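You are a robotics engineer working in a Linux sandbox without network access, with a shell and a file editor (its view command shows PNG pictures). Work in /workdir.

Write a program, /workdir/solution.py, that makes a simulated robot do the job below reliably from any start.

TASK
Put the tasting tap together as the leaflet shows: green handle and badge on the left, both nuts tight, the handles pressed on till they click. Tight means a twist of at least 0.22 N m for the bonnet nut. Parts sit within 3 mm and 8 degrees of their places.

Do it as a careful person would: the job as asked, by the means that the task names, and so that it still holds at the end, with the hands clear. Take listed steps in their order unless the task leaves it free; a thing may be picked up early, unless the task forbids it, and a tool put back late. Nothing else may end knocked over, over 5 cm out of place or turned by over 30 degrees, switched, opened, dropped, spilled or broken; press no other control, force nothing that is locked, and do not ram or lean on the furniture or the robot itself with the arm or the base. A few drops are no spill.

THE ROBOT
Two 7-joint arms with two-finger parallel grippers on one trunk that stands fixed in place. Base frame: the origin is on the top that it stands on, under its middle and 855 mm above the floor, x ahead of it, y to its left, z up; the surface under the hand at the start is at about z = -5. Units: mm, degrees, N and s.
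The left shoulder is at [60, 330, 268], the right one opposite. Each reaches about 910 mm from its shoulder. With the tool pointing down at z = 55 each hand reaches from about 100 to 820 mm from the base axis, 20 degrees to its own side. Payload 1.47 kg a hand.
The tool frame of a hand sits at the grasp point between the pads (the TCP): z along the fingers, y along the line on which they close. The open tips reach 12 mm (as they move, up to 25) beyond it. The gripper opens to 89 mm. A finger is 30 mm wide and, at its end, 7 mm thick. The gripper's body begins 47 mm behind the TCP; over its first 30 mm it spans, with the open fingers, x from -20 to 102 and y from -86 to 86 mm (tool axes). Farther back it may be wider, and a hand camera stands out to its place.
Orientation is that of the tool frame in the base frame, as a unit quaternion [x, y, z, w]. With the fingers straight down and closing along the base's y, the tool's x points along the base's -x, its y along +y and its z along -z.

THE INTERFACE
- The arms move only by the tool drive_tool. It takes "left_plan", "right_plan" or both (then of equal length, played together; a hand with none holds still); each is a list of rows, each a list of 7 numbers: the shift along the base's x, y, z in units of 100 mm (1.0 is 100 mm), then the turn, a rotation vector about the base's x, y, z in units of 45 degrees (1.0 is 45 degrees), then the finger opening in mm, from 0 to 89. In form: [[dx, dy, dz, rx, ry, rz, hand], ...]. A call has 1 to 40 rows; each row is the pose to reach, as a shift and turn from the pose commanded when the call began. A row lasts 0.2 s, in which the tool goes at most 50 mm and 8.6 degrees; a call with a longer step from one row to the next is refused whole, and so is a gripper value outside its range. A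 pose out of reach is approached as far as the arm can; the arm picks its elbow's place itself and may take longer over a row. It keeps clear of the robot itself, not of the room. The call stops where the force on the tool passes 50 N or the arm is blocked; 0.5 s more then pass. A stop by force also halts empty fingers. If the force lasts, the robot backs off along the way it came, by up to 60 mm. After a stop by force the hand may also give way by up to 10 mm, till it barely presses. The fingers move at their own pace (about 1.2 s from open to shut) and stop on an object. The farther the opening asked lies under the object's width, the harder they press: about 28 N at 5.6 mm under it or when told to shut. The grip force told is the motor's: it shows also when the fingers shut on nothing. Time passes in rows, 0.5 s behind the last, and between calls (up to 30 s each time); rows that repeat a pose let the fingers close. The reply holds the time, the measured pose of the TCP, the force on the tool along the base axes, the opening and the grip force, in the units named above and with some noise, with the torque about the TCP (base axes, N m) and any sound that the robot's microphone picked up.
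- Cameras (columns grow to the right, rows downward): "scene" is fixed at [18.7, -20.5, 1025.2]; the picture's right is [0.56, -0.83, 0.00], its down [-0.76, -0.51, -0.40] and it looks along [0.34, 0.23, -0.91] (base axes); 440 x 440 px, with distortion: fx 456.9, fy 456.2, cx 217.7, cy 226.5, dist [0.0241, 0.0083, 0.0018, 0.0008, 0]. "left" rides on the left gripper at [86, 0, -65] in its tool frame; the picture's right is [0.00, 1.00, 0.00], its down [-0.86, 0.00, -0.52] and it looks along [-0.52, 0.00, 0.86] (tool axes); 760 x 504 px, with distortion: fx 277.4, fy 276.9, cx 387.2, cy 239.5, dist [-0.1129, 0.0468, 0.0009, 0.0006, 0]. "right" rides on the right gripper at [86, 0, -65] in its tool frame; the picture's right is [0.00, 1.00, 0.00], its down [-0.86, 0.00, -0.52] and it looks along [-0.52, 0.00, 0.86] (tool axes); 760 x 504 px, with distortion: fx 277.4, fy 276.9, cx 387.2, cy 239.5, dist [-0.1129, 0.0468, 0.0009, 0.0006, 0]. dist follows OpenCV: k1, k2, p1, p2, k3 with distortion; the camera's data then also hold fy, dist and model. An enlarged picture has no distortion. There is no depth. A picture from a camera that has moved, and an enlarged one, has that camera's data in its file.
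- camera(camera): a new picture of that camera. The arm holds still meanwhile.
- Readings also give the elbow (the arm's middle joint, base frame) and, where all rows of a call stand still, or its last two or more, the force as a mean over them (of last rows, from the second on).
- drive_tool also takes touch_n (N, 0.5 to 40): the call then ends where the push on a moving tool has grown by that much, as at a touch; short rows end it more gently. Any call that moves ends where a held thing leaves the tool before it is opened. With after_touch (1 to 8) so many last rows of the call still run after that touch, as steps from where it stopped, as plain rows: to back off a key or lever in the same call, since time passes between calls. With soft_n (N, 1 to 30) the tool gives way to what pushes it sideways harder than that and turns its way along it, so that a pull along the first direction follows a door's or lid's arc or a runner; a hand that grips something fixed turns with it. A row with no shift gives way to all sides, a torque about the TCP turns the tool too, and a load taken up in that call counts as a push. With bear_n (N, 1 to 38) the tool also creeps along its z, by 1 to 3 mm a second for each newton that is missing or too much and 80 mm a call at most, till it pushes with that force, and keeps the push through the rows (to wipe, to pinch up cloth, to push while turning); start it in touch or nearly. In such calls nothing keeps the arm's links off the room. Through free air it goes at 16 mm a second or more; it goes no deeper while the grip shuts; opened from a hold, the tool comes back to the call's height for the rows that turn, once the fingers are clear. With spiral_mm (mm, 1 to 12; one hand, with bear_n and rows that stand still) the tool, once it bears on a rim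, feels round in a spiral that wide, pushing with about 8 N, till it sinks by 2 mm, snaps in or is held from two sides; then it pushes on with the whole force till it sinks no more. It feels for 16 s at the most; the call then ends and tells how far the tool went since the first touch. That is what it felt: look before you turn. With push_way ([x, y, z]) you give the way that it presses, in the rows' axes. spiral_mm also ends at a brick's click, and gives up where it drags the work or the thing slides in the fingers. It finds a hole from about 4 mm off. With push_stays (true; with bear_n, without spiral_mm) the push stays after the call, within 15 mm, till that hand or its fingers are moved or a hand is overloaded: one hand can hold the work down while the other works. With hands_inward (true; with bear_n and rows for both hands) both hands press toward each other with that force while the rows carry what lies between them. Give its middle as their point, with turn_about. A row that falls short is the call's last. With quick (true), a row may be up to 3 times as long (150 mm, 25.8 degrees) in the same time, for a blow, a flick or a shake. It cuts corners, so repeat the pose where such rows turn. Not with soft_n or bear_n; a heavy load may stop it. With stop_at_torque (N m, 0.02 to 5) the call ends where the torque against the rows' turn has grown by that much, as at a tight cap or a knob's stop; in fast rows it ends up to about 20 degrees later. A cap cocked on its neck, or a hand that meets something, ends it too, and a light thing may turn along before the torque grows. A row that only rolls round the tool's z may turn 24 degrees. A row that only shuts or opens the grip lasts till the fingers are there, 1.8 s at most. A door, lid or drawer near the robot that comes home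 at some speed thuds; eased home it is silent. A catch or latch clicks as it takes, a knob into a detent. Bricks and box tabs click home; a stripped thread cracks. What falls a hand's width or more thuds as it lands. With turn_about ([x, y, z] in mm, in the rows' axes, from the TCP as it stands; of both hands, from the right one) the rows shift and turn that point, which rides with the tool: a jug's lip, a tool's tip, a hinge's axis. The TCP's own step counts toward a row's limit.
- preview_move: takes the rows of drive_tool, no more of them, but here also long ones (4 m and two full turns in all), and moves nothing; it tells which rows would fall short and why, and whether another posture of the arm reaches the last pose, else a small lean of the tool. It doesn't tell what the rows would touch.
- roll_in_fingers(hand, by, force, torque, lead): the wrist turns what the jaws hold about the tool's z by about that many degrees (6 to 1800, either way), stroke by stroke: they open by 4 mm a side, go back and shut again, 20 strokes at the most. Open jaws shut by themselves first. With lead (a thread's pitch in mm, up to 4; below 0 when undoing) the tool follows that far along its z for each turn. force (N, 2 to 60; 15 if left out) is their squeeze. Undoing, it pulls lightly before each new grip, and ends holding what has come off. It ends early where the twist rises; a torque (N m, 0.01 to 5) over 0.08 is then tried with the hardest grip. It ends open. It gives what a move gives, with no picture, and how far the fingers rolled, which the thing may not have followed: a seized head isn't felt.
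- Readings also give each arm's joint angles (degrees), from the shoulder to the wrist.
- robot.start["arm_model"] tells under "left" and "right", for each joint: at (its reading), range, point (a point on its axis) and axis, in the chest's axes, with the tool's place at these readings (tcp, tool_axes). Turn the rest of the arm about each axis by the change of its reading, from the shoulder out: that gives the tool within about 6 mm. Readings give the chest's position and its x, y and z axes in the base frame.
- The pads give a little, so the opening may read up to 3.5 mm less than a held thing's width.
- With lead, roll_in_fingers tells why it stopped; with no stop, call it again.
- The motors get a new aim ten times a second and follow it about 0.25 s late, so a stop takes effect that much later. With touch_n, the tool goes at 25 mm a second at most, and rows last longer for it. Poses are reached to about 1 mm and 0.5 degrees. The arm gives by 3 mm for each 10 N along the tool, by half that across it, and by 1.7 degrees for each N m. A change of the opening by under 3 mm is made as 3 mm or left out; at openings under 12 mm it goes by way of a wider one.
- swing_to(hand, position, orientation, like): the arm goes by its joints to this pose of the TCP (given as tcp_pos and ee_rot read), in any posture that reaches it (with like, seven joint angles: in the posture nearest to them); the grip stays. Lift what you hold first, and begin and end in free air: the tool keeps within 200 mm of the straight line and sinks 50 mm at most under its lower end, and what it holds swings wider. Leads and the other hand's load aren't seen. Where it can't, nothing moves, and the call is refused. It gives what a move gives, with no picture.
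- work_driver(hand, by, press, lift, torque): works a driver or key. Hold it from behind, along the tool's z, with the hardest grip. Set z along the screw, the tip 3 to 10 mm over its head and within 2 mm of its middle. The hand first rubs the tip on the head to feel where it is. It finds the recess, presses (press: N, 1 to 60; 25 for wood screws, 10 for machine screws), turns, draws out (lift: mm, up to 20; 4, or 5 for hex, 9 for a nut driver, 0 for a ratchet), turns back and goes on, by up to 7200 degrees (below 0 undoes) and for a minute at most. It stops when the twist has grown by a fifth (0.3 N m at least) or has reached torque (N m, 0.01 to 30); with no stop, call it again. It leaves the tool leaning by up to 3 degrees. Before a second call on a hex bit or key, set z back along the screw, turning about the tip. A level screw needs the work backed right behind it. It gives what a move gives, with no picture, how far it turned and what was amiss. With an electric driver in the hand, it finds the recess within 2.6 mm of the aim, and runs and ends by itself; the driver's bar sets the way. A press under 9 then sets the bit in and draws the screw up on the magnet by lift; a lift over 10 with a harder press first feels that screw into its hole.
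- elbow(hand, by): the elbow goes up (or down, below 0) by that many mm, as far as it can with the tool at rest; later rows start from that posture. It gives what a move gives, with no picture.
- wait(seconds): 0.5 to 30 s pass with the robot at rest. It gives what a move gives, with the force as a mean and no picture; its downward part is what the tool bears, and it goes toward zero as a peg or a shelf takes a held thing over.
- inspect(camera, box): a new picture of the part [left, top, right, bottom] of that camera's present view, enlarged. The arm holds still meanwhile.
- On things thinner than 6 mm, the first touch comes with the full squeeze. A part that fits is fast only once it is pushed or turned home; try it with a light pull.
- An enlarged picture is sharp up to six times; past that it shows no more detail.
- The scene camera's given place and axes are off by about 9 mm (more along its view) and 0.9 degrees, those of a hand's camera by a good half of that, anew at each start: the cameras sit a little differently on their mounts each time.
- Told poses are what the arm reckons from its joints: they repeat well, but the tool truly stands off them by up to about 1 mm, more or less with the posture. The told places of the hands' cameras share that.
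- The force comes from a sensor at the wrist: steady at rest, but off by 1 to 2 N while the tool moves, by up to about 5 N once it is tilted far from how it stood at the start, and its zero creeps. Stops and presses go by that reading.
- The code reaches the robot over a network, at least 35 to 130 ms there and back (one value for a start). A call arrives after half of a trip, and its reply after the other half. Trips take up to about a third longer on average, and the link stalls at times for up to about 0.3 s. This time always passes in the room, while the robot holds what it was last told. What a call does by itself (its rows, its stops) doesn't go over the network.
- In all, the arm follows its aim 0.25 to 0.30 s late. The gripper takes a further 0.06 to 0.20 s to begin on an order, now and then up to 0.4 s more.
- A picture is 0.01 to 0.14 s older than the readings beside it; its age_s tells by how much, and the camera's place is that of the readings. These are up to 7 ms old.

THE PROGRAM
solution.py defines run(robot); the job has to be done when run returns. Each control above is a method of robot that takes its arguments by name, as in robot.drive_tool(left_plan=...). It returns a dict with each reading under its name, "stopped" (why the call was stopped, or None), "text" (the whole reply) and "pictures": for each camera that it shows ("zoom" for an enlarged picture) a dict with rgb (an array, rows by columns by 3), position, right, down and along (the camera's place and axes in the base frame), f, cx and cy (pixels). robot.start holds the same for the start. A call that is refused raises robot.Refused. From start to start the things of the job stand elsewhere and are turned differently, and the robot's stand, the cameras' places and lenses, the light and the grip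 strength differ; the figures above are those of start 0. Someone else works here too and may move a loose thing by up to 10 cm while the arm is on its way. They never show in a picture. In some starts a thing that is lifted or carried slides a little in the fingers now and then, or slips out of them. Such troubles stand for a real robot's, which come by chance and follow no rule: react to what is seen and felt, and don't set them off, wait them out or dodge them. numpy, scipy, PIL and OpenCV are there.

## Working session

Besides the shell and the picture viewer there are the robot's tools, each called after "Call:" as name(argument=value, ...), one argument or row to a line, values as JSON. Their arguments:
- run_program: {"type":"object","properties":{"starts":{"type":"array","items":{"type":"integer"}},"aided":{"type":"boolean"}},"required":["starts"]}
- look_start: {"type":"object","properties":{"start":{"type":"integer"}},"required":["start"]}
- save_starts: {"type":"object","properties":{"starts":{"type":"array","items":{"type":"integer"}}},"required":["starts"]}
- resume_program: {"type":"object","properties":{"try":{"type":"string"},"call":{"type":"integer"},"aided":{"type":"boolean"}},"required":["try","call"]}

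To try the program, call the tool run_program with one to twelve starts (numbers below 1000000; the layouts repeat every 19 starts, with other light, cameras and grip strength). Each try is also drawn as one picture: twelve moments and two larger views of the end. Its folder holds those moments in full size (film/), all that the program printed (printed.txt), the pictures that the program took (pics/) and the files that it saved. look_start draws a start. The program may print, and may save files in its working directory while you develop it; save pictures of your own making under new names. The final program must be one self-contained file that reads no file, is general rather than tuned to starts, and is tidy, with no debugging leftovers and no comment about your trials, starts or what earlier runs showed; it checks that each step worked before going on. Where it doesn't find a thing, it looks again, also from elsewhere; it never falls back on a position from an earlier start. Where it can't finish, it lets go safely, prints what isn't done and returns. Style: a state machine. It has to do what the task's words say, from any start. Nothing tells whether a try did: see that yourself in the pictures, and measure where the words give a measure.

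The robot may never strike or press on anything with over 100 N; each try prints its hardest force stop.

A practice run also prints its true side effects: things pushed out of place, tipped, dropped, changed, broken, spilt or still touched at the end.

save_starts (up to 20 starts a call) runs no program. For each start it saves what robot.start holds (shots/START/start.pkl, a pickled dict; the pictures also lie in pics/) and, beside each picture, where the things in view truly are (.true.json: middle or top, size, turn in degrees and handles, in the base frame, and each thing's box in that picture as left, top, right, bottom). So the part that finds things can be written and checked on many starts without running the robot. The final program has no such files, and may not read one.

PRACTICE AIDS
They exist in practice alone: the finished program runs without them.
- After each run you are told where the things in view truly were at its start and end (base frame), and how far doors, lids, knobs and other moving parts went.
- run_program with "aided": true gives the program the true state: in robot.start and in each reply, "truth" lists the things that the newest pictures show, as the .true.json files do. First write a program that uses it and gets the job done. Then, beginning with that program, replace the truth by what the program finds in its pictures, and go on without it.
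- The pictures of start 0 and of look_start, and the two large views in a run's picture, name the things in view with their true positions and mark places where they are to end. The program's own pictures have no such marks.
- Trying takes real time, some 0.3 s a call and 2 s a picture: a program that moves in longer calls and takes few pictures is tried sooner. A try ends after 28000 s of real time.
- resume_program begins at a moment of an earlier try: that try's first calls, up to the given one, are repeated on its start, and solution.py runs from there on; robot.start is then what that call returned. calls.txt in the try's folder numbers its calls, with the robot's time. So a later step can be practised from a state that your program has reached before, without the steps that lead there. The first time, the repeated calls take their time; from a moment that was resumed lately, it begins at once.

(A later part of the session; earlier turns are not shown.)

```bash
cd /workdir && cat src/p5_find.py
```

```text
# ---------------------------------------------------------------- finding things

# How far a part may be shifted and turned from where it is thought to be
IN_HOLDER, STANDING, LYING, ANYHOW = (2, 2, 0.3, 0.1, 0.1, 1.5), (3, 3, 1, 0.5, 0.5, 8), (3, 3, 2.5, 8, 8, 8), (5, 5, 8, 12, 12, 12)


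def within(points, corners, margin=0.0):
    low, high = corners
    return ((points[..., :2] > np.subtract(low, margin)) & (points[..., :2] < np.add(high, margin))).all(-1)


def find_board(views):
    """The tower's rough pose from where the blue board shows, and how well that fits, from 0 to 1."""
    pitch, blue = 4.0, []
    for view in views:
        colours, seen, points = view.from_above(EYE, (-60, -760), (860, 860), 4, pitch)
        blue.append(tint(colours, "blue") * seen)
    blue = np.mean(blue, 0).astype(np.float32)
    spots = np.stack(np.meshgrid(np.arange(-300, 301, pitch), np.arange(-420, 421, pitch)), -1)
    fits = []
    for yaw in np.arange(-40, 40.1, 1.0):
        local = spots @ turn(z=yaw)[:2, :2]
        board = within(local, BOARD) & (local[..., 0] < RAIL) & ~within(local, BASE)
        pattern = np.where(board, 1.0, -1.5 * within(local, BOARD, 40)) / board.sum()
        _, score, _, (i, j) = cv2.minMaxLoc(cv2.matchTemplate(blue, pattern.astype(np.float32), cv2.TM_CCORR))
        fits.append((shift(*points[j + spots.shape[0] // 2, i + spots.shape[1] // 2]) @ turn(z=yaw), score))
    return max(fits, key=lambda fit: fit[1])


class Calibration:
    """Finds the tower and how a camera sits on its hand, from looks at both collars from several sides."""
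    BETWEEN = shift(-30, 0, COLLAR_Z)
    TOPS = np.array([(0, -57.5, 16), (0, 57.5, 16)])
    SIGMA = np.array([3, 3, 7, 0.4, 0.4, 0.4, 15, 15, 8, 0.02, 0.02, 3])

    def __init__(self, arm):
        self.arm, self.rough, self.looks, self.error = arm, arm.tower, [], np.inf

    def poses(self, x):
        mount, tower = twist((x * self.SIGMA).reshape(2, 6))
        return mount, self.rough @ tower

    def misfit(self, x):
        mount, tower = self.poses(x)
        misses = np.array([np.cross(apply(inv(camera @ mount) @ tower @ self.BETWEEN, self.TOPS), rays) for camera, rays in self.looks])
        return np.r_[misses.mean(1), 2 * (misses[:, 0] - misses[:, 1])].ravel()

    def look(self):
        arm = self.arm
        guess = arm.tower @ self.BETWEEN
        view = arm.zoom(apply(guess, COLLARS.extent), 15 if self.looks else 35)
        fit = Fitter(view, COLLARS, guess, (9, 9, 6, 0.7, 0.5, 2)).fit()
        if fit.good:
            self.looks.append((view.told, unit(apply(inv(view.pose) @ fit.pose, self.TOPS))))
            x = least_squares(lambda x: np.r_[self.misfit(x) / 0.4, x], np.zeros(12)).x
            arm.mount, arm.tower = self.poses(x)
            self.error = np.abs(self.misfit(x)).max()


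def ground(points):
    """Height of the bench, the board, the tower's base or the tray under points of the tower's frame."""
    return np.max([np.where(within(points, (low[:2], high[:2])), high[2], -FAR) for low, high in BAY[:4]], 0)


def recognise(arm, guesses):
    """The part that an enlarged picture shows at or near one of some guesses, or None."""
    shape, fits = guesses[0].shape, []
    view = arm.zoom(np.concatenate([apply(part.pose, shape.extent) for part in guesses]), 8 + shape.size / 5)
    for part in guesses:
        fit = Fitter(view, shape, part.pose, part.sigma).fit()
        if fit.score > (0.6 if part.sigma == IN_HOLDER else 0.88):
            return Part(shape, fit.pose, part.sigma, fit.score)
        fits.append((fit, part.sigma))
    fit, sigma = max(fits, key=lambda pair: pair[0].score)
    while fit.score > 0.3:
        poses = [fit.pose, shift(*15 * unit(view.eye - place(fit.pose))) @ fit.pose] + [fit.pose @ echo for echo in shape.echoes]
        freer = max((Fitter(view, shape, pose, ANYHOW).fit() for pose in poses), key=lambda fit: fit.score)
        if freer.score < fit.score + (0.02 if sigma == ANYHOW else 0.06):
            break
        fit, sigma = freer, ANYHOW
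    return Part(shape, fit.pose, sigma, fit.score) if fit.good else None


class Search:
    """Looks for loose parts: colours in one view suggest where they are, enlarged pictures confirm it."""

    def __init__(self, arm, view, before, known):
        self.arm, self.view = arm, view
        spots = np.stack(np.meshgrid(np.arange(-300.0, 260, 4), arm.sign * np.arange(-110.0, 480, 4), 0.0), -1).reshape(-1, 3)
        spots[:, 2] = ground(spots)
        self.spots = spots[view.shows(apply(arm.tower, spots)) & ((spots[:, 0] < RAIL) | (spots[:, 1] < BOARD[0][1]))]
        self.telling = np.maximum(self.board(), self.changes(before))
        self.open = np.ones(view.rgb.shape[:2], np.float32)
        self.explain(known)

    def board(self):
        """Where the blue board lies in the picture."""
        blue = within(self.spots, BOARD, -6) & ~within(self.spots, BASE, 6)
        board = np.zeros(self.view.rgb.shape[:2], np.float32)
        u, v = self.view.project(apply(self.arm.tower, self.spots[blue])).astype(int).T
        board[v, u] = 1
        return cv2.morphologyEx(board, cv2.MORPH_CLOSE, np.ones((7, 7)))

    def changes(self, before):
        """Where the picture differs from an earlier one from the same place."""
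        marks = apply(self.arm.tower, self.spots[::37])
        warp = cv2.findHomography(before.project(marks), self.view.project(marks))[0]
        now, then = (np.log(cv2.GaussianBlur(rgb, (0, 0), 0.9) + 15) for rgb in (
            self.view.rgb, cv2.warpPerspective(before.rgb, warp, self.view.size.tolist(), borderMode=cv2.BORDER_REPLICATE)))
        then += np.median(now - then, (0, 1))
        excess = np.maximum(now - cv2.dilate(then, None), cv2.erode(then, None) - now).mean(2)
        return cv2.morphologyEx(ramp(excess, 0.03, 0.08), cv2.MORPH_CLOSE, np.ones((9, 9)))

    def explain(self, balls):
        """Leaves out what these balls cover."""
        radii = self.view.picture["f"] * balls[:, 3] / np.linalg.norm(balls[:, :3] - self.view.eye, axis=1)
        for uv, radius in zip(self.view.project(balls[:, :3]), radii):
            cv2.circle(self.open, np.clip(uv, -9999, 9999).astype(int).tolist(), int(radius + 1), 0, -1)

    def share(self, mask, shape, poses):
        """How much of the shape's core the mask covers, at each pose."""
        return self.view.sample(mask, self.view.project(apply(poses.reshape(-1, 4, 4), shape.core))).mean(1)

    def mask(self, shape):
        """Where the shape's colour shows. Shades of grey tell something only against the board or where they are new."""
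        mask = tint(self.view.rgb, shape.colour) * self.open
        if shape.colour in GREYS:
            mask *= self.telling
        if shape.colour == "steel":
            mask *= 1 - 0.7 * tint(self.view.rgb, "black")
        too_wide = ramp(cv2.GaussianBlur(mask, (0, 0), shape.size / 4), 0.3, 1.0)
        return cv2.GaussianBlur(mask, (0, 0), 0.8) * (1 - too_wide)

    def guesses(self, shape):
        """Parts that the colours suggest: in the holders first, then resting anywhere in any way they can."""
        view, tower, mask = self.view, self.arm.tower, self.mask(shape)
        held = [Part(shape, tower @ shift(*spot), IN_HOLDER) for spot in HOLDERS.get(shape, ()) if spot[1] * self.arm.sign > 0]
        voted = [(1 + self.share(mask, shape, part.pose)[0], part) for part in held if view.shows([part.middle])[0]]
        near = cv2.dilate(mask, np.ones((9, 9)))
        for tilt, height, headings in shape.rests + shape.perches:
            spots = self.spots + [0, 0, height]
            uv = np.clip(view.project(apply(tower, spots)), 0, view.size - 1).astype(int)
            spots = spots[near[uv[:, 1], uv[:, 0]] > 0.35]
            spots = spots[::1 + len(spots) * len(headings) // 30000]
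            turns = np.array([shape.resting(tilt, a) for a in headings])
            poses = (tower @ twist(np.c_[spots, 0 * spots])[:, None] @ turns).reshape(-1, 4, 4) if len(spots) else tower[None]
            votes = self.share(mask, shape, poses)
            for _ in range(8):
                best = poses[votes.argmax()]
                if votes.max() > 0.3:
                    voted.append((votes.max(), Part(shape, best, STANDING if height > TALL else LYING)))
                same = np.linalg.norm(along(poses, shape.middle) - along(best, shape.middle), axis=1) < 30
                alike = (angle(poses[:, :3, 2], best[:3, 2]) < 50) | (votes < 0.75 * votes.max())
                votes[same & alike] = 0
        return [part for _, part in sorted(voted, key=lambda vote: -vote[0])]

    def parts(self, shape, count):
        """Up to count parts of this shape, the clearest first."""
        view, guesses, found = self.view, self.guesses(shape), []
        while sum(part.score > CLEAR for part in found) < count:
            guesses = [part for part in guesses if self.share(self.open, shape, part.pose) > 0.4]
            if not guesses:
                break
            ray = unit(guesses[0].middle - view.eye)
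            rivals = [part for part in guesses if np.linalg.norm(np.cross(part.middle - view.eye, ray)) < 30]
            guesses = [part for part in guesses if part not in rivals]
            if part := recognise(self.arm, rivals):
                found.append(part)
                if part.score > CLEAR:
                    self.explain(part.balls)
        return clearest(found, count)


def clearest(parts, count):
    """That many of the parts at the most, none of them twice, the clearest first."""
    parts = sorted(parts, key=lambda part: -part.score)
    return [part for i, part in enumerate(parts) if all(np.linalg.norm(part.middle - other.middle) > 12 for other in parts[:i])][:count]
```

```bash
cd /workdir && cat src/p6_job.py
```

```text
# ---------------------------------------------------------------- the job

LOOKOUTS = [(20, 265, 90), (30, 200, 10), (-40, 110, 165)]      # x, y and the camera's heading; mirrored for the right arm


class State(Enum):
    SURVEY = auto()
    CALIBRATE = auto()
    FIND = auto()
    APPROACH = auto()
    GRASP = auto()
    CARRY = auto()
    INSERT = auto()
    CHECK = auto()
    TIGHTEN = auto()
    PRESS = auto()
    SET_DOWN = auto()
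    RECOVER = auto()
    FINISH = auto()
    DONE = auto()


class Job:
    """The state machine. Each state is a method that returns the next state; any trouble leads to RECOVER."""
    PATIENCE = 12       # troubles in one step after which the job is given up

    def __init__(self, robot):
        self.robot = robot
        self.arms = {side: Arm(robot, side) for side in ("right", "left")}
        self.arm = self.arms["right"]       # the arm at work
        self.todo, self.done, self.loose = leaflet(), [], []
        self.first_views = {}               # what each calibrated arm saw from its lookouts before anything was moved
        self.take = self.grip = None        # how the part in work is taken, and the tool's pose in its frame
        self.holding = False
        self.begin_step()

    def begin_step(self):
        self.troubles, self.offered, self.fastened = 0, False, False

    def run(self):
        state = State.SURVEY
        while state is not State.DONE:
            try:
                state = getattr(self, state.name.lower())()
            except (Trouble, self.robot.Refused) as trouble:
                print(f"{state.name}: {trouble}")
                self.troubles += 1
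                state = State.RECOVER
            if state is not State.DONE and self.troubles > self.PATIENCE + 4 * (state in (State.RECOVER, State.SET_DOWN)):
                state = State.FINISH

    # What the states share

    @property
    def step(self):
        return self.todo[0]

    def other(self, arm):
        return self.arms["left" if arm.side == "right" else "right"]

    def assembly(self, arm, but=None):
        """Balls that cover what sits on top of the tower, but for that on one tap."""
        seated = self.done + (self.todo[:1] if self.offered and not self.holding else [])
        balls = [moved(step.seat, step.shape.balls) for step in seated if step.shape is not GRID and (but is None or step.tap != but)]
        return moved(arm.tower, np.concatenate(balls + [moved(TAPS[side] @ shift(z=COLLAR_Z), COLLAR.balls) for side in TAPS if side != but]))

    def planner(self, part=None, tap=None, arm=None):
        """A planner that avoids everything but the given part with its holder, and what is on the given tap."""
        arm = arm or self.arm
        holders = moved(arm.tower, HOLDER_BALLS)
        if part is not None and angle(part.pose[:3, 2], UP) < 10:
            holders = holders[np.linalg.norm(holders[:, :2] - part.pose[:2, 3], axis=1) > 6]
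        loose = [other.balls for other in self.loose if other is not part]
        return Planner(arm, self.other(arm), np.concatenate([holders, self.assembly(arm, tap), *loose]), self.troubles)

    def go(self, paths, penalty=0.0, tap=None):
        """Takes the hand to the start of the best of some paths in the tower's frame. Gives that path's index, or None."""
        arm, load = self.arm, self.load(self.grip) if self.holding else None
        choices = self.planner(tap=tap).choices(arm.tower @ np.array(paths), [min(arm.width + 14 * self.holding, 89)], penalty)
        for _, index, q in sorted(choices, key=lambda choice: choice[0] + apart(arm.q, choice[2]))[:12]:
            if self.planner().travel(q, load):
                return index
        return None

    def reach(self, paths):
        """Takes either empty hand to the start of one of some paths to the seat, and gives that path."""
        for arm in (self.arm, self.other(self.arm)):
            self.use(arm)
            index = self.go(paths, tap=self.step.tap)
            if index is not None:
                return arm.tower @ np.array(paths[index])
        raise Trouble(f"no hand finds a way to the {self.step.name}")

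    def look_out(self, index):
        """Takes the arm at work to one of the places from which it sees its half of the board. It parks at the first."""
        arm, (x, y, spin) = self.arm, LOOKOUTS[index]
        poses = [shift(x, arm.sign * y - 15, z) @ turn(z=arm.sign * spin) @ turn(x=180) for z in (400, 340)]
        if np.linalg.norm(step_between(arm.tool, arm.tower @ poses[0])) > 3 and self.go([[pose] for pose in poses], np.array([0, 9])) is None:
            raise Trouble(f"the {arm.side} arm finds no way to its lookout")

    def use(self, arm):
        if arm is not self.arm:
            self.look_out(0)
            self.arm = arm

    def ways_to_take(self, arm, parts):
        """The ways in which an arm can take one of the parts to its seat, and those in which it can only move it."""
        step, direct, others = self.step, [], []
        for room, part in product((20, 9), parts):
            if not direct or direct[0].cost > 7:
                takes = self.planner(part, arm=arm).takes(part, step.handling, room)
                direct += self.planner(part, step.tap, arm).transfers(takes, arm.tower @ step.seat, step.handling)
                others += takes[:12:3]
                direct.sort(key=lambda take: take.cost)
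        return direct, sorted(others, key=lambda take: take.cost)

    def prospect(self, part):
        """The cost of taking a part to its seat with the arm at work."""
        return min((take.cost for take in self.ways_to_take(self.arm, [part])[0]), default=50)

    def load(self, grip):
        """Balls that cover the part, in the frame of the tool that holds it."""
        return moved(inv(grip), self.step.shape.balls)

    def measure_grip(self):
        """Finds how the part sits in the fingers."""
        arm = self.arm
        arm.settle()
        fit = arm.measure(self.step.shape, arm.tool @ inv(self.grip), (3, 0.5, 4, 0.4, 0.8, 0.4), (5, 1, 6, 4, 12, 4),
                          pivot=arm.tool @ shift(z=18))
        if fit.edges < 0.45 or arm.width < 3:
            raise Trouble(f"the {self.step.name} isn't seen in the fingers")
        self.grip = inv(fit.pose) @ arm.tool

    def measure_seat(self):
        """The seat's pose, as the camera sees it from where the hand is."""
        seat = self.arm.tower @ self.step.seat
        if self.step.landmark is not None:
            shape, height = self.step.landmark
            fit = self.arm.measure(shape, seat @ shift(z=height), (0.8, 0.8, 0.15, 0, 0, 0))
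            if fit.edges > 0.5 and np.linalg.norm(place(fit.pose) - along(seat, height)) < 2.5:
                return fit.pose @ shift(z=-height)
        return seat

    def feel_in(self, goal, enough):
        """Lowers the held part gently till the tool is at goal, giving way to what guides it. Tells whether it got there."""
        arm, idle, aside = self.arm, self.arm.force, np.zeros(3)
        for _ in range(4):
            before = arm.tool[2, 3]
            arm.line(shift(*aside) @ shift(z=-1.5) @ goal, 2, touch=5)
            if arm.tool[2, 3] - goal[2, 3] < enough or arm.tool[2, 3] > before - 0.5:
                break
            aside += 0.2 * (arm.force - idle) * [1, 1, 0]
        if arm.tool[2, 3] - goal[2, 3] > enough and self.troubles and not self.step.handling.squeeze:
            arm.bear(10, spiral_mm=3)
        return arm.tool[2, 3] - goal[2, 3] < enough

    def let_go(self, way_out):
        self.arm.grip(min(self.arm.width + 14, 89))
        self.holding = False
        for pose in way_out:
            self.arm.line(pose, 15)

    def resting_places(self):
        """Where the held part could be put for a new grip: its free holders, and the roomiest spots of the board."""
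        arm, shape, balls = self.arm, self.step.shape, self.planner().balls
        places = [Part(shape, arm.tower @ shift(*spot), IN_HOLDER) for spot in HOLDERS.get(shape, ()) if shape.middle > TALL]
        places = [part for part in places if all(ball_gap(part.balls, other.balls) > 0 for other in self.loose)]
        spots = np.array(list(product(range(-120, 101, 20), arm.sign * np.arange(140, 301, 20), [0])))
        for (tilt, height, _), way in product([rest for rest in shape.rests if rest[1] < TALL and rest[0][2, 2] > -0.5], range(0, 360, 30)):
            poses = twist(np.c_[spots + [0, 0, height], 0 * spots]) @ shape.resting(tilt, way)
            outline = apply(poses, shape.extent)
            flat = (within(outline, BOARD, -15) & ~within(outline, BASE, 5) & (outline[..., 0] < RAIL - 5)).all(1)
            room = np.where(flat, ball_gap(moved(arm.tower @ poses, shape.balls), balls), 0)
            places += [Part(shape, arm.tower @ poses[i], LYING) for i in np.argsort(-np.minimum(room, 45) - spots[:, 0] / 50)[:9:4]
                       if room[i] > 6]
        return places

    # The states

    def survey(self):
        """Finds the board, and takes both hands to its ends."""
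        views = [View(self.robot.camera(camera="scene")["pictures"]["scene"])] + [arm.camera() for arm in self.arms.values()]
        tower, score = find_board(views)
        if score < 0.15:
            self.arm.line(shift(x=-20) @ self.arm.aim @ turn(z=10))
            raise Trouble("the work board isn't seen")
        for self.arm in self.arms.values():
            self.arm.tower, self.arm.opening = tower, 40.0
            through_frame = max((inv(tower) @ self.arm.tool)[1, 3] - 240, 0)
            self.arm.line(shift(*(-through_frame * tower[:3, 1])) @ self.arm.aim)
            self.look_out(0)
        tower, _ = find_board(views[1:] + [arm.camera() for arm in self.arms.values()])
        for arm in self.arms.values():
            arm.tower = tower
        self.first_views = {}
        return State.CALIBRATE

    def calibrate(self):
        """Measures the tower and the camera's mount and looks round, with one arm after the other."""
        self.use(next(arm for arm in self.arms.values() if arm not in self.first_views))
        arm, calibration = self.arm, Calibration(self.arm)
        for spin, roll, pitch in ((170, 0, 0), (100, -35, 0), (10, -10, -25), (60, 20, -10), (140, -10, -30), (50, -20, 20), (90, 0, 0)):
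            poses = [[shift(-30, 0, 192) @ turn(arm.sign * roll * share, pitch * share) @ turn(z=arm.sign * spin + more)
                      @ turn(x=180) @ shift(z=-95)] for share in (1, 0.7, 0.4, 0) for more in (0, -15, 15)]
            if self.go(poses, np.repeat([0, 2, 4, 6], 3)) is not None:
                calibration.look()
            if len(calibration.looks) >= 5 and calibration.error < 2:
                break
        else:
            raise Trouble(f"the {arm.side} camera doesn't see the taps well")
        views = {}
        for index in reversed(range(len(LOOKOUTS))):
            self.look_out(index)
            views[index] = arm.camera()
        self.first_views[arm] = views
        return State.FIND if len(self.first_views) == 2 else State.CALIBRATE

    def find(self):
        """Looks for all loose parts, from one lookout after the other till the wanted one is among them."""
        wanted, shapes = self.step.shape, [step.shape for step in self.todo]
        first = self.arms["left" if wanted in LEFT_PARTS else "right"]
        self.loose, seen = [part for part in self.loose if part.shape is not wanted], []
        for index, arm in product(np.roll(range(len(LOOKOUTS)), -(self.troubles // 3)), (first, self.other(first))):
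            self.use(arm)
            self.look_out(index)
            search = Search(arm, arm.camera(), self.first_views[arm][index], np.r_[moved(arm.tower, np.r_[TOWER, BOTTLES]), self.assembly(arm)])
            for shape in sorted(dict.fromkeys(shapes), key=lambda shape: PLAINNESS.index(shape.colour)):
                if shape is wanted:
                    seen += search.parts(shape, shapes.count(shape))
                elif (shape in LEFT_PARTS) == (arm.side == "left"):
                    parts = search.parts(shape, shapes.count(shape))
                    parts += [replace(part, score=min(part.score, CLEAR)) for part in self.loose if part.shape is shape]
                    self.loose = [part for part in self.loose if part.shape is not shape] + clearest(parts, shapes.count(shape))
            if any(part.score > CLEAR for part in seen):
                seen = [part for part in seen if part.score > CLEAR]
                break
        if not seen:
            self.offered = True
            raise Trouble(f"the {self.step.name} isn't found")
        self.loose += clearest(seen, shapes.count(wanted))
        return State.APPROACH

    def approach(self):
        """Takes the open hand over a part, with a grip that suits the seat or else one that gets the part elsewhere."""
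        parts, spare = [part for part in self.loose if part.shape is self.step.shape], []
        sign = np.sign(np.mean([(inv(self.arm.tower) @ part.pose)[1, 3] for part in parts]))
        for arm in sorted(self.arms.values(), key=lambda arm: -sign * arm.sign) + [None]:
            takes, others = self.ways_to_take(arm, parts) if arm else (spare, [])
            spare = spare + others
            for take in takes[:12]:
                if arm is None or self.planner(take.part, arm=arm).route(take.q, take.then, take.hold.width, self.load(take.grip)):
                    self.use(take.arm)
                    self.arm.grip(take.opening)
                    if self.planner().travel(take.q):
                        self.take = take
                        return State.GRASP
        raise Trouble(f"the {self.step.name} is out of reach")

    def grasp(self):
        """Measures the part from close by and once more on the way down, takes it and lifts it."""
        step, arm, take, part = self.step, self.arm, self.take, self.take.part
        for stage in (1, 3):
            seen, planned = recognise(arm, [part]), part.pose
            if seen is None:
                raise Trouble(f"the {step.name} is no longer where it was")
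            part.pose, part.sigma, way = seen.pose, seen.sigma, way_down(seen.pose @ take.grip)
            if np.linalg.norm(step_between(planned @ take.grip, way[-1])) > 7:
                self.troubles += 1
                return State.APPROACH
            arm.line(way[stage], 4, touch=5)
            if np.linalg.norm(place(arm.tool) - place(way[stage])) > 3:
                raise Trouble(f"something is in the way of the {step.name}")
        arm.grip(step.handling.squeeze)
        if not 0.6 * take.hold.width < arm.width < take.hold.width + 5:
            self.let_go(way[:1])
            raise Trouble(f"the fingers missed the {step.name}")
        self.holding, self.grip = True, inv(part.pose) @ arm.tool
        self.loose.remove(part)
        if arm.line(way[1], 6) or arm.line(way[0]):
            raise Trouble(f"the {step.name} didn't come along")
        return State.CARRY

    def carry(self):
        """Takes the part to the start of its way in, if the grip allows that."""
        step = self.step
        self.measure_grip()
        grips = step.handling.alike(self.grip)
        index = self.go([way_in(step.seat, step.handling, grip) for grip in grips], tap=step.tap) if self.take.hold.seats else None
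        if index is None:
            self.troubles += 1
            return State.SET_DOWN
        self.grip = grips[index]
        return State.INSERT

    def insert(self):
        """Lines the part up with its seat by sight, feels it in and lets go."""
        step, arm, handling = self.step, self.arm, self.step.handling
        self.offered, arm.sounds = True, ""
        seat = self.measure_seat()
        self.measure_grip()
        way = [seat @ shift(*mark) @ self.grip for mark in handling.way_in]
        if any(arm.line(pose, 4, touch=5) for pose in way):
            raise Trouble(f"the {step.name} met something on its way in")
        if not self.feel_in(seat @ shift(z=handling.proud) @ self.grip, handling.enough):
            raise Trouble(f"the {step.name} doesn't go in")
        self.let_go(way[::-1])
        return State.CHECK

    def check(self):
        """Looks whether the part is on its seat, if need be from other sides too, and whether it is still to be fastened."""
        step, proud = self.step, self.step.handling.proud
        for spin in (None, 170, 90):
            if spin is not None:
                over = shift(step.seat[0, 3], step.seat[1, 3], max(step.seat[2, 3] + 140, 310))
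                self.reach([[over @ turn(z=self.arm.sign * spin + more) @ turn(x=180)] for more in (0, -20, 20)])
            seat = self.arm.tower @ step.seat
            fit = self.arm.measure(step.shown, seat @ shift(z=0 if self.fastened else proud), (1, 1, 1, 1, 1, 2), (1, 1, 5, 2, 2, 2))
            x, y, height = apply(inv(seat) @ fit.pose, [step.shown.middle * UP])[0] - step.shown.middle * UP
            if fit.good and np.hypot(x, y) < 3 and -3 < height < proud + 3 and angle(fit.pose[:3, 2], UP) < 8:
                break
        else:
            self.offered = self.fastened = False
            raise Trouble(f"the {step.name} isn't on its seat")
        if proud and not (self.fastened and height < 3):
            self.troubles += self.fastened
            return State.TIGHTEN if step.shape is NUT else State.PRESS
        self.done.append(self.todo.pop(0))
        self.begin_step()
        return State.FIND if self.todo else State.FINISH

    def tighten(self):
        """Screws the nut down till the wrist feels the torque."""
        rest = self.step.seat @ shift(z=self.step.handling.proud)
        above, *_, hold = self.reach([[rest @ turn(z=spin + roll) @ shift(z=z) @ turn(x=180)
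                                       for z, roll in ((95, 0), (28, -65), (28, 65), (28, 0))] for spin in ALL_ROUND])
        arm, nut = self.arm, self.arm.tower @ rest
        arm.grip(52)
        fit = arm.measure(NUT, nut, (0.7, 0.7, 0.3, 0, 0, 0), (0.7, 0.7, 4, 0, 0, 0))
        if not fit.good or arm.line(fit.pose @ inv(nut) @ hold, 5, touch=6):
            raise Trouble(f"the fingers don't get round the {self.step.name}")
        for _ in range(4):
            stopped = arm.read(self.robot.roll_in_fingers(hand=arm.side, by=1260, force=15, torque=NUT_TORQUE, lead=THREAD_PITCH))
            if stopped or arm.tool[2, 3] < hold[2, 3] - 12:
                break
        arm.aim, arm.opening = arm.tool, arm.width
        arm.lift(above[2, 3] - arm.tool[2, 3])
        if "torque asked for" not in str(stopped):
            raise Trouble(f"the {self.step.name} didn't come tight ({stopped})")
        self.fastened = True
        return State.CHECK

    def press(self):
        """Presses the handle down with the shut fingers, harder and harder till it clicks."""
        top = self.step.seat @ shift(z=85 + fingertip(0))
        _, touch = self.reach([[top @ turn(z=spin) @ shift(z=z) @ turn(x=180) for z in (20, -5)] for spin in ALL_ROUND])
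        arm = self.arm
        arm.grip(0)
        arm.line(touch, 2, touch=4)
        for force in (22, 30, 38, 38):
            arm.bear(force)
            arm.drive([(0, 0, -0.5 * min(self.troubles, 4), 0, 0, 0)] * 2)
            if "snap" in arm.sounds or "click" in arm.sounds:
                self.fastened = True
                break
        arm.lift(40)
        arm.aim = arm.tool
        arm.grip(40)
        if not self.fastened:
            raise Trouble(f"the {self.step.name} didn't click")
        return State.CHECK

    def set_down(self):
        """Puts the part down, if possible where it can be taken with a grip that suits its seat."""
        arm, options = self.arm, []
        for rest in self.resting_places():
            grips = self.step.handling.alike(self.grip)
            slopes = angle((rest.pose @ grips)[:, :3, 2], -UP)
            grips = grips[slopes < slopes.min() + 3][:None if rest.sigma == IN_HOLDER else 1]
            paths = np.array([way_down(shift(z=drop) @ rest.pose @ grip) for drop in (0, 4, 10) for grip in grips])
            choices = self.planner(rest).choices(paths, [arm.width, min(arm.width + 14, 89)], np.repeat([0, 2, 5], len(grips)))
            options += [(cost + apart(arm.q, q) + angle(rest.pose[:3, 2], UP) / 60, rest, paths[i], q) for cost, i, q in choices[:1]]
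        options = sorted(options, key=lambda option: option[0])[:24:2]
        for _, rest, way, q in sorted(options, key=lambda option: option[0] + self.prospect(option[1])):
            if self.planner().travel(q, self.load(self.grip)):
                if not self.feel_in(way[-1], 4 if rest.sigma == IN_HOLDER else 15):
                    raise Trouble(f"the {self.step.name} can't be put down here")
                self.let_go(way[:1])
                return State.FIND
        raise Trouble(f"there is no place to put the {self.step.name} down")

    def recover(self):
        """Backs off, and goes on from what the hand holds."""
        arm, squeeze = self.arm, self.step.handling.squeeze
        arm.aim = arm.tool
        if len(self.first_views) < 2:
            return State.SURVEY
        self.planner(self.take and self.take.part, self.step.tap).back_off()
        self.holding = self.holding and arm.width > max(squeeze + 0.3, 2)
        if self.holding:
            return State.SET_DOWN if self.troubles % 4 == 0 or self.troubles >= self.PATIENCE else State.CARRY
        arm.grip(max(arm.opening, 40))
        return State.CHECK if self.offered else State.FIND

    def finish(self):
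        """Takes the hands clear and tells what is left."""
        try:
            self.look_out(0)
        except (Trouble, self.robot.Refused) as trouble:
            print(f"FINISH: {trouble}")
        print("Not done: " + ", ".join(step.name for step in self.todo) if self.todo else "The tap is assembled.")
        return State.DONE


def run(robot):
    Job(robot).run()
```

```bash
cd /workdir && cat dev/ev.py dev/shim.py dev/x_drop.py dev/lc.sh dev/drops.py; ls dev; ls; ls runs | tail
```

```text
exec(open('/workdir/dev/vt.py').read())
import os
def rundir(s): return s if isinstance(s,str) and '/' in s else f'/workdir/runs/{s}' if isinstance(s,str) else sorted(glob.glob(f'/workdir/runs/*_start{s}'))[-1]
def events(s): return pickle.load(open(rundir(s)+'/events.pkl','rb'))
def SH(n): return HANDLES[n[7:]] if n.startswith('HANDLE_') else BADGES[n[6:]] if n.startswith('BADGE_') else globals()[n]
def picfile(s,n):
    r=rundir(s); calls=[int(l.split()[0]) for l in open(r+'/calls.txt') if 'inspect' in l or 'camera' in l]
    return sorted(glob.glob(r+'/pics/*.png'),key=lambda f:int(os.path.basename(f).split('_')[0]))[3+calls.index(n)]
def eview(s,e,mount=None):
    d=e[2]; p=dict(d['cam']); p['rgb']=cv2.imread(picfile(s,e[1]))[...,::-1]
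    return View(p,d['mount'] if mount is None else mount,d['tool'],d['width'])
def rel(T,m):
    r=inv(T)@m; return f'({r[0,3]:.1f},{r[1,3]:.1f},{r[2,3]:.1f} tilt {angle(r[:3,2],UP):.1f}@{heading(r[:3,2]):.0f})'
def showfits(s,ns,size=330,cols=5,refit=False):
    ims=[]
    for e in events(s):
        if e[0]=='fit' and (ns(e) if callable(ns) else e[1] in ns):
            d=e[2]; v=eview(s,e); f=Fitter(v,SH(d['shape']),d['guess'],d['sigma'],d['pivot']).fit() if refit else Fit(d['pose'],d['edges'],d['colour'],0)
            ims.append(draw(v,[(SH(d['shape']),f.pose)],size,f"{e[1]} {d['state']} {d['shape']} e{f.edges:.2f} c{f.colour:.2f}"))
    mont('/tmp/a.png',ims,min(cols,len(ims)),1,False)
def bestfit(s,n): return max((e for e in events(s) if e[0]=='fit' and e[1]==n),key=lambda e:e[2]['edges'])
def show(pairs,size=300,cols=6):
    if os.path.exists('/tmp/a.png'): os.remove('/tmp/a.png')
    ims=[]
    for s,n in pairs: e=bestfit(s,n); ims.append(draw(eview(s,e),[(SH(e[2]['shape']),e[2]['pose'])],size,f"{s} {n} e{e[2]['edges']:.2f}"))
    mont('/tmp/a.png',ims,min(cols,len(ims)),1,False)


# ================= DEV SHIM
import pickle, time, traceback
np.set_printoptions(precision=1, suppress=True, linewidth=220)
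class _D: pass
D = _D(); D.n = 0; D.t = 0.0; D.events = []; D.truth = []; D.job = None; D.f = None
def log(*a):
    if D.f is None: D.f = open('log.txt', 'w')
    print(f'[{D.n} {D.t:.0f}s]', *a, file=D.f, flush=True)
def _name(sh):
    for k, v in globals().items():
        if v is sh: return k
        if k in ('HANDLES', 'BADGES'):
            for c, s in v.items():
                if s is sh: return k[:-1] + '_' + c
    return '?'
def _rel(m, arm=None):
    r = inv((arm or D.job.arm).tower) @ m
    return f'({r[0,3]:.1f},{r[1,3]:.1f},{r[2,3]:.1f} tilt {angle(r[:3,2],UP):.1f}@{heading(r[:3,2]):.0f} x@{heading(r[:3,0]):.0f})'
class _Proxy:
    def __init__(s, r): s._r = r; s.start = r.start; s.Refused = r.Refused
    def __getattr__(s, k):
        f = getattr(s._r, k)
        def g(**kw):
            try: o = f(**kw)
            except s.Refused as e:
                log('REFUSED', k, str(e)[:300]); raise
            D.n += 1; D.t = o.get('time_s', D.t)
            for p in (o.get('pictures') or {}).values(): p['n'] = D.n; p['side'] = kw.get('camera')
            if o.get('truth') and o.get('pictures'): D.truth = o['truth']; D.events.append(('truth', D.n, o['truth']))
            if 'left_tcp_pos' in o and (k != 'wait' or o.get('heard')):
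                h = kw.get('hand') or ('left' if 'left_plan' in kw else 'right'); a = D.job.arms[h]
                m = twist([*o[h + '_tcp_pos'], *Rotation.from_quat(o[h + '_ee_rot']).as_rotvec(degrees=True)])
                extra = [l for l in o['text'].split('\n') if not l.startswith(('left', 'right', 'chest', 'time', 'truth')) and l.strip()]
                opts = {x: y for x, y in kw.items() if x not in ('left_plan', 'right_plan', 'hand', 'position', 'orientation', 'like')}
                log('   ', k[:5], h[0], _rel(m @ turn(x=180), a), 'q', np.rint(o[h + '_joint angles']).astype(int), 'F', np.array(o[h + '_ft_force']), 'w', o[h + '_width'], opts or '',
                    ('dq %.0f' % np.abs(np.array(kw['like']) - o[h + '_joint angles']).max()) if 'like' in kw else '', ' | '.join(extra)[:400])
            return o
        return g
_fit = Fitter.fit
def _logged_fit(self):
    r = _fit(self); v = self.view; guess = self.pose(np.zeros(6)); a = D.job.arms.get(v.picture.get('side'), D.job.arm)
    D.events.append(('fit', v.picture.get('n'), dict(shape=_name(self.shape), guess=guess, sigma=self.sigma, pivot=self.pivot, pose=r.pose, edges=r.edges, colour=r.colour, state=D.state,
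        tool=v.tool, width=v.width, mount=inv(v.told) @ v.pose, tower=a.tower, side=a.side, cam={k: x for k, x in v.picture.items() if k != 'rgb'})))
    log('  fit', _name(self.shape), _rel(r.pose, a), 'moved', place(inv(a.tower) @ r.pose) - place(inv(a.tower) @ guess), f'e{r.edges:.2f} c{r.colour:.2f} s{r.score:.2f}')
    return r
Fitter.fit = _logged_fit
def _wrap_state(name):
    f = getattr(Job, name)
    def g(self):
        D.state = name; c = time.process_time()
        log('STATE', name, self.todo[0].name if self.todo else '')
        try: return f(self)
        except Exception as e:
            log('TROUBLE', name, self.todo[0].name if self.todo else '', repr(e)); raise
        finally:
            if time.process_time() - c > 4: log('  cpu %.0f' % (time.process_time() - c))
    setattr(Job, name, g)
def _save():
    D.events.append(('end', D.n, {h: dict(mount=a.mount, tower=a.tower) for h, a in D.job.arms.items()}))
    pickle.dump(D.events, open('events.pkl', 'wb'))
def run(robot):
    for s in State:
        if hasattr(Job, s.name.lower()): _wrap_state(s.name.lower())
    D.events.append(('truth', 0, robot.start.get('truth'))); D.state = ''; t0 = time.time()
    D.job = Job(_Proxy(robot))
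    try: D.job.run()
    except Exception:
        log(traceback.format_exc()); raise
    finally:
        for h, a in D.job.arms.items(): log(h, 'mount', step_between(EYE, a.mount).round(2).tolist(), 'tower', step_between(EYE, a.tower).round(2).tolist())
        log('END real %.0f cpu %.0f' % (time.time() - t0, time.process_time())); _save()

# ---- emulated drops: every part is let fall once on its way
import random
random.seed()
D.dropped = set(); D.plan = None; Job.PATIENCE = 7
_travel, _trace, _swing, _finish = Planner.travel, Arm.trace, Arm.swing, Job.finish
def _fall(arm):
    D.plan = None; D.dropped.add(D.job.step.name); w = arm.opening
    log('DROP', D.job.step.name, _rel(arm.tool @ inv(D.job.grip)))
    arm.grip(arm.width + 10); arm.grip(w); raise Trouble('dropped ' + D.job.step.name)
def _t(self, q, load=None):
    if load is not None and D.job.step.name not in D.dropped: D.plan = D.plan or random.choice(['walk', 'swing', 'swing'])
    r = _travel(self, q, load)
    if r and D.plan: _fall(self.arm)
    return r
def _tr(self, steps, touch=None):
    if D.plan == 'walk': _trace(self, steps[:random.randint(1, len(steps))]); _fall(self)
    return _trace(self, steps, touch)
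def _sw(self, q):
    if D.plan and random.random() < .75: _swing(self, self.q + random.uniform(.05, .95) * (q - self.q)); _fall(self)
    return _swing(self, q)
def _fin(self):
    if self.todo and len(self.first_views) == 2:
        st = self.todo.pop(0); print('GAVE UP', st.name); log('GAVEUP', st.name); self.begin_step()
        if self.holding: self.let_go([])
        if st.shape is LEVER: self.todo = [s for s in self.todo if s.tap != st.tap]
        if self.todo: return State.FIND
    return _finish(self)
def _tight(self): self.done.append(self.todo.pop(0)); self.begin_step(); return State.FIND
Planner.travel, Arm.trace, Arm.swing, Job.finish, Job.tighten = _t, _tr, _sw, _fin, _tight
_print = print
def print(*a, **k):
    if k or str(a[0]).startswith(('GAVE', 'Not', 'The')): _print(*a, **k)
# lc.sh START FROMCALL TOCALL [width]: compact log by call numbers, without the finder's fits
f=$(ls -d /workdir/runs/*_start$1 | tail -1)/log.txt
awk -v a=$2 -v b=$3 '{n=substr($1,2)+0} /STATE/{st=$4} n>=a&&n<=b&&!(st=="find"&&$3=="fit"&&ENVIRON["FITS"]=="")' $f | sed -E 's/head pan, tilt: \[[^]]*\]//; s/stopped in row [0-9]+ \([a-z]* hand\): the force on the tool changed.*/TOUCH/; s/; the commanded pose is now the measured one//; s/ +/ /g; s/tilt /t/; s/ [0-9]+s\]/]/; s/\{.touch_n.: ([0-9]+)\}/T/; s/STATE //; s/\[ /[/g; s/ \]/]/g; s/ moved//; s/ F \[-?0\.[0-9]? -?0\.[0-9]? -?0\.[0-9]?\]//' | if [ -n "$Q" ]; then cat; else sed -E "s/ q \[[^]]*\]//"; fi | cut -c1-${4:-150}
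# drops.py STARTS: per step the drop, the best finder fit after it and the troubles
import sys,re,glob,itertools
AB={'is out of reach':'reach',"isn't found":'nofind',"isn't on its seat":'noseat','no longer':'gone','in the way':'block','missed':'miss',"doesn't go in":'noin',"can't be put":'noput','no place':'noplace',"isn't seen in":'unseen','stopped on':'STOP','met something':'met',"come along":'slip','no way':'noway','finds a way':'noway'}
for s in sys.argv[1:]:
    L=open(sorted(glob.glob(f'/workdir/runs/*_start{s}'))[-1]+'/log.txt').read().split('\n'); cur=None; rec=[]
    for l in L:
        m=re.match(r'\[(\d+) \d+s\] STATE (\w+) (.*)',l)
        if m:
            st=m[2]
            if cur is None or cur['name']!=m[3]: cur=dict(name=m[3],drop='',fit=(0,''),tr=[],res='ok',n=m[1],nf=0); rec.append(cur)
            if st=='set_down': cur['tr'].append('SD')
            if st=='find' and cur['drop']: cur['nf']+=1
        elif ' DROP ' in l: cur['drop']=re.sub(r'\.\d','',l[l.index('('):].split(' ')[0])+')'; cur['n']=l[1:].split()[0]
        elif 'GAVEUP' in l: cur['res']='FAIL'
        elif 'TROUBLE' in l and 'dropped' not in l: cur['tr'].append(next((v for k,v in AB.items() if k in l),l[-40:]))
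        elif ' fit ' in l and cur['nf']==1 and st=='find':
            sh=l.split()[3]; k=cur['name'].split()
            if sh.lower() in (k[-1],k[-1]+'_'+k[0]) and not re.search(r'tilt 0\.[0-3]@',l) :
                sc=float(l.split()[-1][1:])
                if sc>cur['fit'][0]: cur['fit']=(sc,l[1:].split()[0]+re.sub(r'\.\d','',l[l.index('('):l.index(' x@')]).replace('tilt ','t')+')')
    for r in rec:
        if r['name'] and (r['tr'] or r['res']!='ok'): print(s,r['n'],r['name'].replace('bonnet ','').replace('seal ',''),r['res'],r['drop'],'->',r['fit'][1],r['fit'][0],' '.join(k+(str(n) if (n:=len(list(g)))>1 else '') for k,g in itertools.groupby(t for t in r['tr'] if t!='noseat')))
    print(s,'clean:',[r['name'].split()[-1] for r in rec if r['name'] and not r['tr'] and r['res']=='ok'])
aid.py
ba0.py
base0.py
base1.py
dim.py
drops.py
ev.py
exp_head.py
fake.py
fakeall.sh
fl.sh
ft.py
fu.py
held.py
k2.py
k3.py
k4.py
kin.py
kin_only.py
lc.sh
lg.sh
m0.npy
me1.py
pt.py
ptall.sh
room.py
sc.py
shim.py
slips.py
sub.py
vis0.py
vt.py
x_collect.py
x_drop.py
__pycache__
build.sh
dev
mont.py
pics
runs
shots
solution.py
src
start0
tab.py
022_start45
022_start47
022_start49
022_start53
023_start22
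023_start23
023_start25
023_start27
023_start31
023_start33
```

```bash
cd /workdir && python dev/drops.py 22 23 25 27 31 33
```

```text
22 0 drip grid FAIL  ->  0 block reach nofind gone2 block
22 466 left lever FAIL (-11,280,84) -> 509(-7,191,46 t164@-173) 0.63 reach gone
22 599 right lever FAIL  ->  0 reach2 gone reach2
22 781 green badge FAIL (79,-13,231) -> 793(124,-27,-0 t87@90) 0.65 reach5
22 890 white badge FAIL (94,-98,192) -> 899(94,-107,7 t81@-108) 0.79 reach6
22 clean: []
23 178 drip grid FAIL (-85,10,240) -> 189(-300,46,-36 t47@-165) 0.95 block reach2
23 246 left lever ok (-1,134,133) -> 263(-257,-61,1 t34@36) 0.52 noway4
23 289 right lever FAIL  ->  0 reach3 miss
23 420 left ring FAIL (-30,58,252) ->  0 reach6
23 736 left nut ok (-33,34,268) -> 745(-31,-4,34 t153@2) 0.72 reach2
23 813 green badge FAIL (106,-167,146) -> 822(106,-149,6 t30@-89) 0.71 reach7
23 890 white badge FAIL  ->  0 reach8
23 clean: ['handle']
25 189 drip grid ok (-34,102,350) -> 198(65,217,-0 t4@78) 0.68 block gone2 reach STOP
25 254 left lever FAIL (-30,56,216) -> 266(-8,283,44 t172@-120) 0.99 STOP3 SD STOP3 SD STOP SD
25 402 right lever ok (8,126,156) -> 413(-7,283,44 t172@-111) 0.99 reach2
25 506 right ring ok (-44,230,122) ->  0 STOP
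25 574 right nut FAIL (-30,-57,248) -> 583(-67,-331,-1 t10@-39) 0.84 noin2 SD noin3 SD
25 864 white handle FAIL (-16,-63,305) -> 891(-43,-183,11 t85@-50) 0.72 block7
25 clean: ['badge', 'badge']
27 90 drip grid FAIL (-20,56,254) -> 102(-45,14,46 t51@-90) 0.87 reach gone2 reach2
27 218 left lever ok (10,177,151) -> 230(-7,283,46 t171@-124) 1.0 block
27 311 right lever FAIL (15,133,177) -> 324(18,134,5 t75@-63) 0.77 reach5
27 402 left ring FAIL (-30,57,251) ->  0 reach6
27 764 green badge FAIL (106,-106,181) -> 776(106,-105,3 t61@93) 0.83 reach7
27 902 white badge ok (90,-161,164) -> 917(64,-156,10 t77@80) 0.79 SD
27 1010 green handle ok (45,-111,250) -> 1021(65,-161,8 t85@140) 0.73 SD
27 clean: ['nut']
31 118 drip grid FAIL (14,111,230) -> 129(44,212,13 t10@152) 0.73 gone miss reach
31 334 right lever FAIL  ->  0 reach8
31 621 green badge FAIL (120,-148,136) -> 659(126,-165,22 t83@81) 0.67 reach7
31 835 white badge FAIL (90,-168,159) -> 847(60,-171,8 t88@96) 0.73 reach6
31 clean: ['lever', 'ring', 'nut', 'handle']
33 85 drip grid ok (63,163,225) -> 96(35,110,17 t8@55) 0.88 SD
33 217 right lever FAIL  ->  0 reach8
33 357 left ring FAIL (-30,58,251) ->  0 reach6
33 654 green badge FAIL (88,-25,218) -> 665(-25,-15,37 t104@-22) 0.76 reach7
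33 801 white badge FAIL (77,-70,226) -> 811(96,-201,20 t95@75) 0.72 miss reach6
33 clean: ['lever', 'nut', 'handle']
```

```bash
cd /workdir && sh dev/lc.sh 22 60 200 | head -90
```

```text
[61] swing l (20.2,250.2,400.1 t0.3@-115 x@90) w 40.0 dq 1 
[63] find drip grid
[69] approach drip grid
[70] drive l (20.2,250.0,400.3 t0.3@-115 x@90) w 28.0 
[71] swing l (68.8,199.9,253.6 t28.5@-142 x@-5) w 28.0 dq 1 
[72] drive l (68.4,200.5,103.4 t28.4@-141 x@-5) w 28.0 
[72] grasp drip grid
[74] fit GRID (89.2,235.9,-7.5 t4.8@85 x@-0) [-0.1 2.3 -9.6] e0.57 c1.00 s0.52
[74] fit GRID (89.0,234.7,-12.0 t8.5@89 x@0) [-0.2 -1.2 -4.5] e0.64 c1.00 s0.63
[74] fit GRID (89.7,235.9,-6.3 t6.6@115 x@0) [-1.6 4.4 -13.] e0.58 c1.00 s0.55
[74] fit GRID (89.8,223.4,-12.1 t1.0@68 x@-0) [0.6 10.4 -6.4] e0.56 c0.97 s0.52
[74] fit GRID (88.8,225.0,-3.8 t2.8@56 x@0) [-0.4 0.6 2.8] e0.65 c1.00 s0.65
[74] fit GRID (89.6,244.0,-10.4 t14.6@93 x@-0) [0.4 -3.3 -1.9] e0.56 c1.00 s0.56
[74] fit GRID (89.7,251.7,-9.6 t20.1@93 x@-1) [0.4 -7.1 -0.2] e0.57 c0.99 s0.55
[74] fit GRID (88.9,225.0,-3.7 t2.8@59 x@0) [0.1 0. 0.1] e0.65 c1.00 s0.65
[74] fit GRID (89.3,225.6,0.4 t0.4@-69 x@-0) [-1.7 4.3 -10.1] e0.70 c1.00 s0.68
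[74] fit GRID (86.8,217.4,-8.6 t4.9@-101 x@-1) [-2.1 15.3 -5.7] e0.52 c0.90 s0.44
[74] fit GRID (90.6,225.0,-3.6 t2.6@108 x@-1) [1.7 11.4 -0.3] e0.58 c1.00 s0.54
[74] fit GRID (89.0,234.7,-12.0 t8.5@89 x@0) [0.3 -1.8 -7.7] e0.64 c1.00 s0.63
[74] fit GRID (90.2,243.2,-16.6 t15.8@96 x@-0) [1.5 -4.8 -11.9] e0.56 c1.00 s0.53
[74] fit GRID (89.0,225.0,-3.7 t2.7@62 x@0) [-0.3 -0.6 -4.2] e0.65 c1.00 s0.65
[74] fit GRID (89.2,225.6,0.4 t0.4@-99 x@0) [-2.3 3.8 -14.4] e0.71 c1.00 s0.67
[74] fit GRID (87.3,217.1,-8.3 t5.5@-112 x@-2) [-2. 14.4 -8.6] e0.53 c0.91 s0.45
[74] fit GRID (89.3,225.6,0.4 t0.5@-59 x@-0) [0. 11.5 0.1] e0.70 c1.00 s0.66
[74] fit GRID (89.2,235.9,-7.9 t4.5@82 x@-0) [-0.1 -1.3 -8.4] e0.58 c1.00 s0.57
[74] fit GRID (89.0,246.1,-8.9 t9.3@88 x@-0) [-0.3 -2.5 -9.5] e0.59 c0.94 s0.57
[74] approach drip grid
[75] drive l (68.6,200.4,103.2 t28.4@-142 x@-5) w 28.0 
[76] drive l (68.0,200.6,253.5 t28.4@-142 x@-5) w 28.0 
[77] swing l (72.1,225.4,259.1 t15.9@-178 x@-0) w 28.0 dq 0 
[78] drive l (71.2,224.7,109.6 t15.9@-179 x@-0) w 28.0 
[78] grasp drip grid
[80] fit GRID (87.9,227.1,-5.6 t3.5@-93 x@-1) [-1.3 1.5 -6.1] e0.69 c1.00 s0.68
[80] fit GRID (88.0,227.1,-5.6 t3.5@-85 x@-1) [0. -0. -0.] e0.68 c1.00 s0.68
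[80] fit GRID (89.3,225.5,0.6 t0.4@-126 x@-0) [-1.7 -1.4 -8.5] e0.77 c0.92 s0.75
[80] fit GRID (89.7,209.6,-25.7 t16.1@-101 x@-1) [2.1 5.5 -18.7] e0.52 c0.95 s0.46
[80] fit GRID (88.7,219.2,-19.2 t12.8@-77 x@1) [1. 3.6 -12.8] e0.53 c0.90 s0.50
[80] fit GRID (89.1,233.7,-12.8 t6.7@87 x@-0) [1. -4.9 -7.9] e0.59 c0.94 s0.57
[80] fit GRID (88.6,243.7,-18.8 t9.7@85 x@0) [0.3 -6.3 -14.6] e0.52 c0.94 s0.48
[80] fit GRID (89.0,227.2,-5.8 t3.6@-77 x@0) [-0.3 1.7 -6.3] e0.70 c0.99 s0.69
[80] fit GRID (89.3,225.5,0.6 t0.4@-127 x@-0) [-3.1 0.1 -14.7] e0.77 c0.92 s0.73
[80] fit GRID (89.3,209.8,-20.4 t24.7@-90 x@-0) [0. 7.3 -20.8] e0.54 c0.93 s0.44
[80] fit GRID (89.4,216.7,-6.3 t0.4@-164 x@0) [0.1 2.8 -6.8] e0.56 c0.93 s0.55
[80] fit GRID (89.3,233.2,-13.1 t4.9@98 x@0) [-0. -3.7 -13.7] e0.55 c0.93 s0.52
[80] fit GRID (89.2,243.9,-18.5 t10.4@92 x@0) [-0.1 -4.6 -19.2] e0.52 c0.95 s0.47
[81] drive l (71.2,224.9,73.9 t16.2@-179 x@-0) w 28.0 T 
[83] fit GRID (88.2,226.6,-4.8 t3.0@-87 x@-1) [-1.1 1.2 -5.4] e0.72 c1.00 s0.71
[83] fit GRID (88.2,226.6,-4.8 t3.0@-86 x@-1) [0. 0. -0.] e0.71 c1.00 s0.71
[83] fit GRID (88.2,226.6,-4.8 t3.0@-87 x@-1) [-3.7 0.2 -14.5] e0.72 c1.00 s0.68
[83] fit GRID (89.1,207.2,-19.5 t15.2@-86 x@0) [1.2 3.6 -13.5] e0.51 c0.94 s0.48
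[83] fit GRID (89.1,216.9,-10.9 t6.1@-85 x@-0) [1. 1.7 -5.5] e0.60 c0.90 s0.59
[83] fit GRID (89.2,233.0,-10.2 t2.9@88 x@-0) [0.9 -5.1 -6.] e0.56 c0.91 s0.55
[83] fit GRID (89.3,243.9,-15.4 t7.3@88 x@-0) [0.9 -5.7 -11.8] e0.56 c0.93 s0.53
[84] drive l (70.7,224.6,39.1 t16.1@-172 x@-2) w 28.0 T TOUCH
[84] TROUBLE grasp drip grid Trouble('something is in the way of the drip grid')
[84] recover drip grid
[85] drive l (70.3,224.6,54.0 t16.1@-171 x@-2) w 28.0 
[86] drive l (70.8,224.8,115.1 t16.3@-171 x@-2) w 28.0 
[87] drive l (70.8,225.0,114.7 t16.2@-171 x@-1) w 40.0 
[87] find drip grid
[88] drive l (70.6,224.9,204.7 t16.2@-171 x@-1) w 40.0 
[89] swing l (19.9,249.8,400.0 t0.2@128 x@90) w 40.0 dq 1 
[104] cpu 10
[104] approach drip grid
[105] drive l (19.9,249.6,399.5 t0.2@128 x@90) w 88.8 
[106] drive l (19.9,249.6,399.5 t0.2@128 x@90) w 88.8 
[107] drive l (19.9,249.6,399.5 t0.2@128 x@90) w 88.8 
[108] drive l (19.9,249.6,399.5 t0.2@128 x@90) w 88.8 
[109] drive l (19.9,249.8,399.4 t0.2@128 x@90) w 82.7 
[110] drive l (19.9,249.8,399.4 t0.2@128 x@90) w 82.7 
[111] drive l (19.9,249.8,399.4 t0.2@128 x@90) w 82.7 
[112] drive l (19.9,249.8,399.4 t0.2@128 x@90) w 82.7 
[112] TROUBLE approach drip grid Trouble('the drip grid is out of reach')
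[112] cpu 18
[112] recover drip grid
[113] drive l (19.9,249.8,399.4 t0.2@128 x@90) w 82.7 
[113] find drip grid
[114] swing l (29.6,184.9,399.8 t0.3@-91 x@10) w 82.7 dq 0 
[134] swing l (20.0,249.2,399.7 t0.2@-142 x@90) w 82.7 dq 2 
[135] swing r (30.2,-215.0,400.1 t0.2@34 x@-10) w 40.5 dq 5 
[146] swing r (19.8,-280.1,399.7 t0.1@39 x@-90) w 40.5 dq 5 
[147] swing l (-40.2,94.9,399.9 t0.2@121 x@165) w 82.7 dq 1 
[165] swing l (20.0,249.4,399.7 t0.2@84 x@90) w 82.7 dq 1 
[166] swing r (-40.1,-124.8,399.7 t0.2@91 x@-165) w 40.5 dq 3 
[175] swing r (19.9,-280.0,400.2 t0.2@-6 x@-90) w 40.5 dq 6 
```

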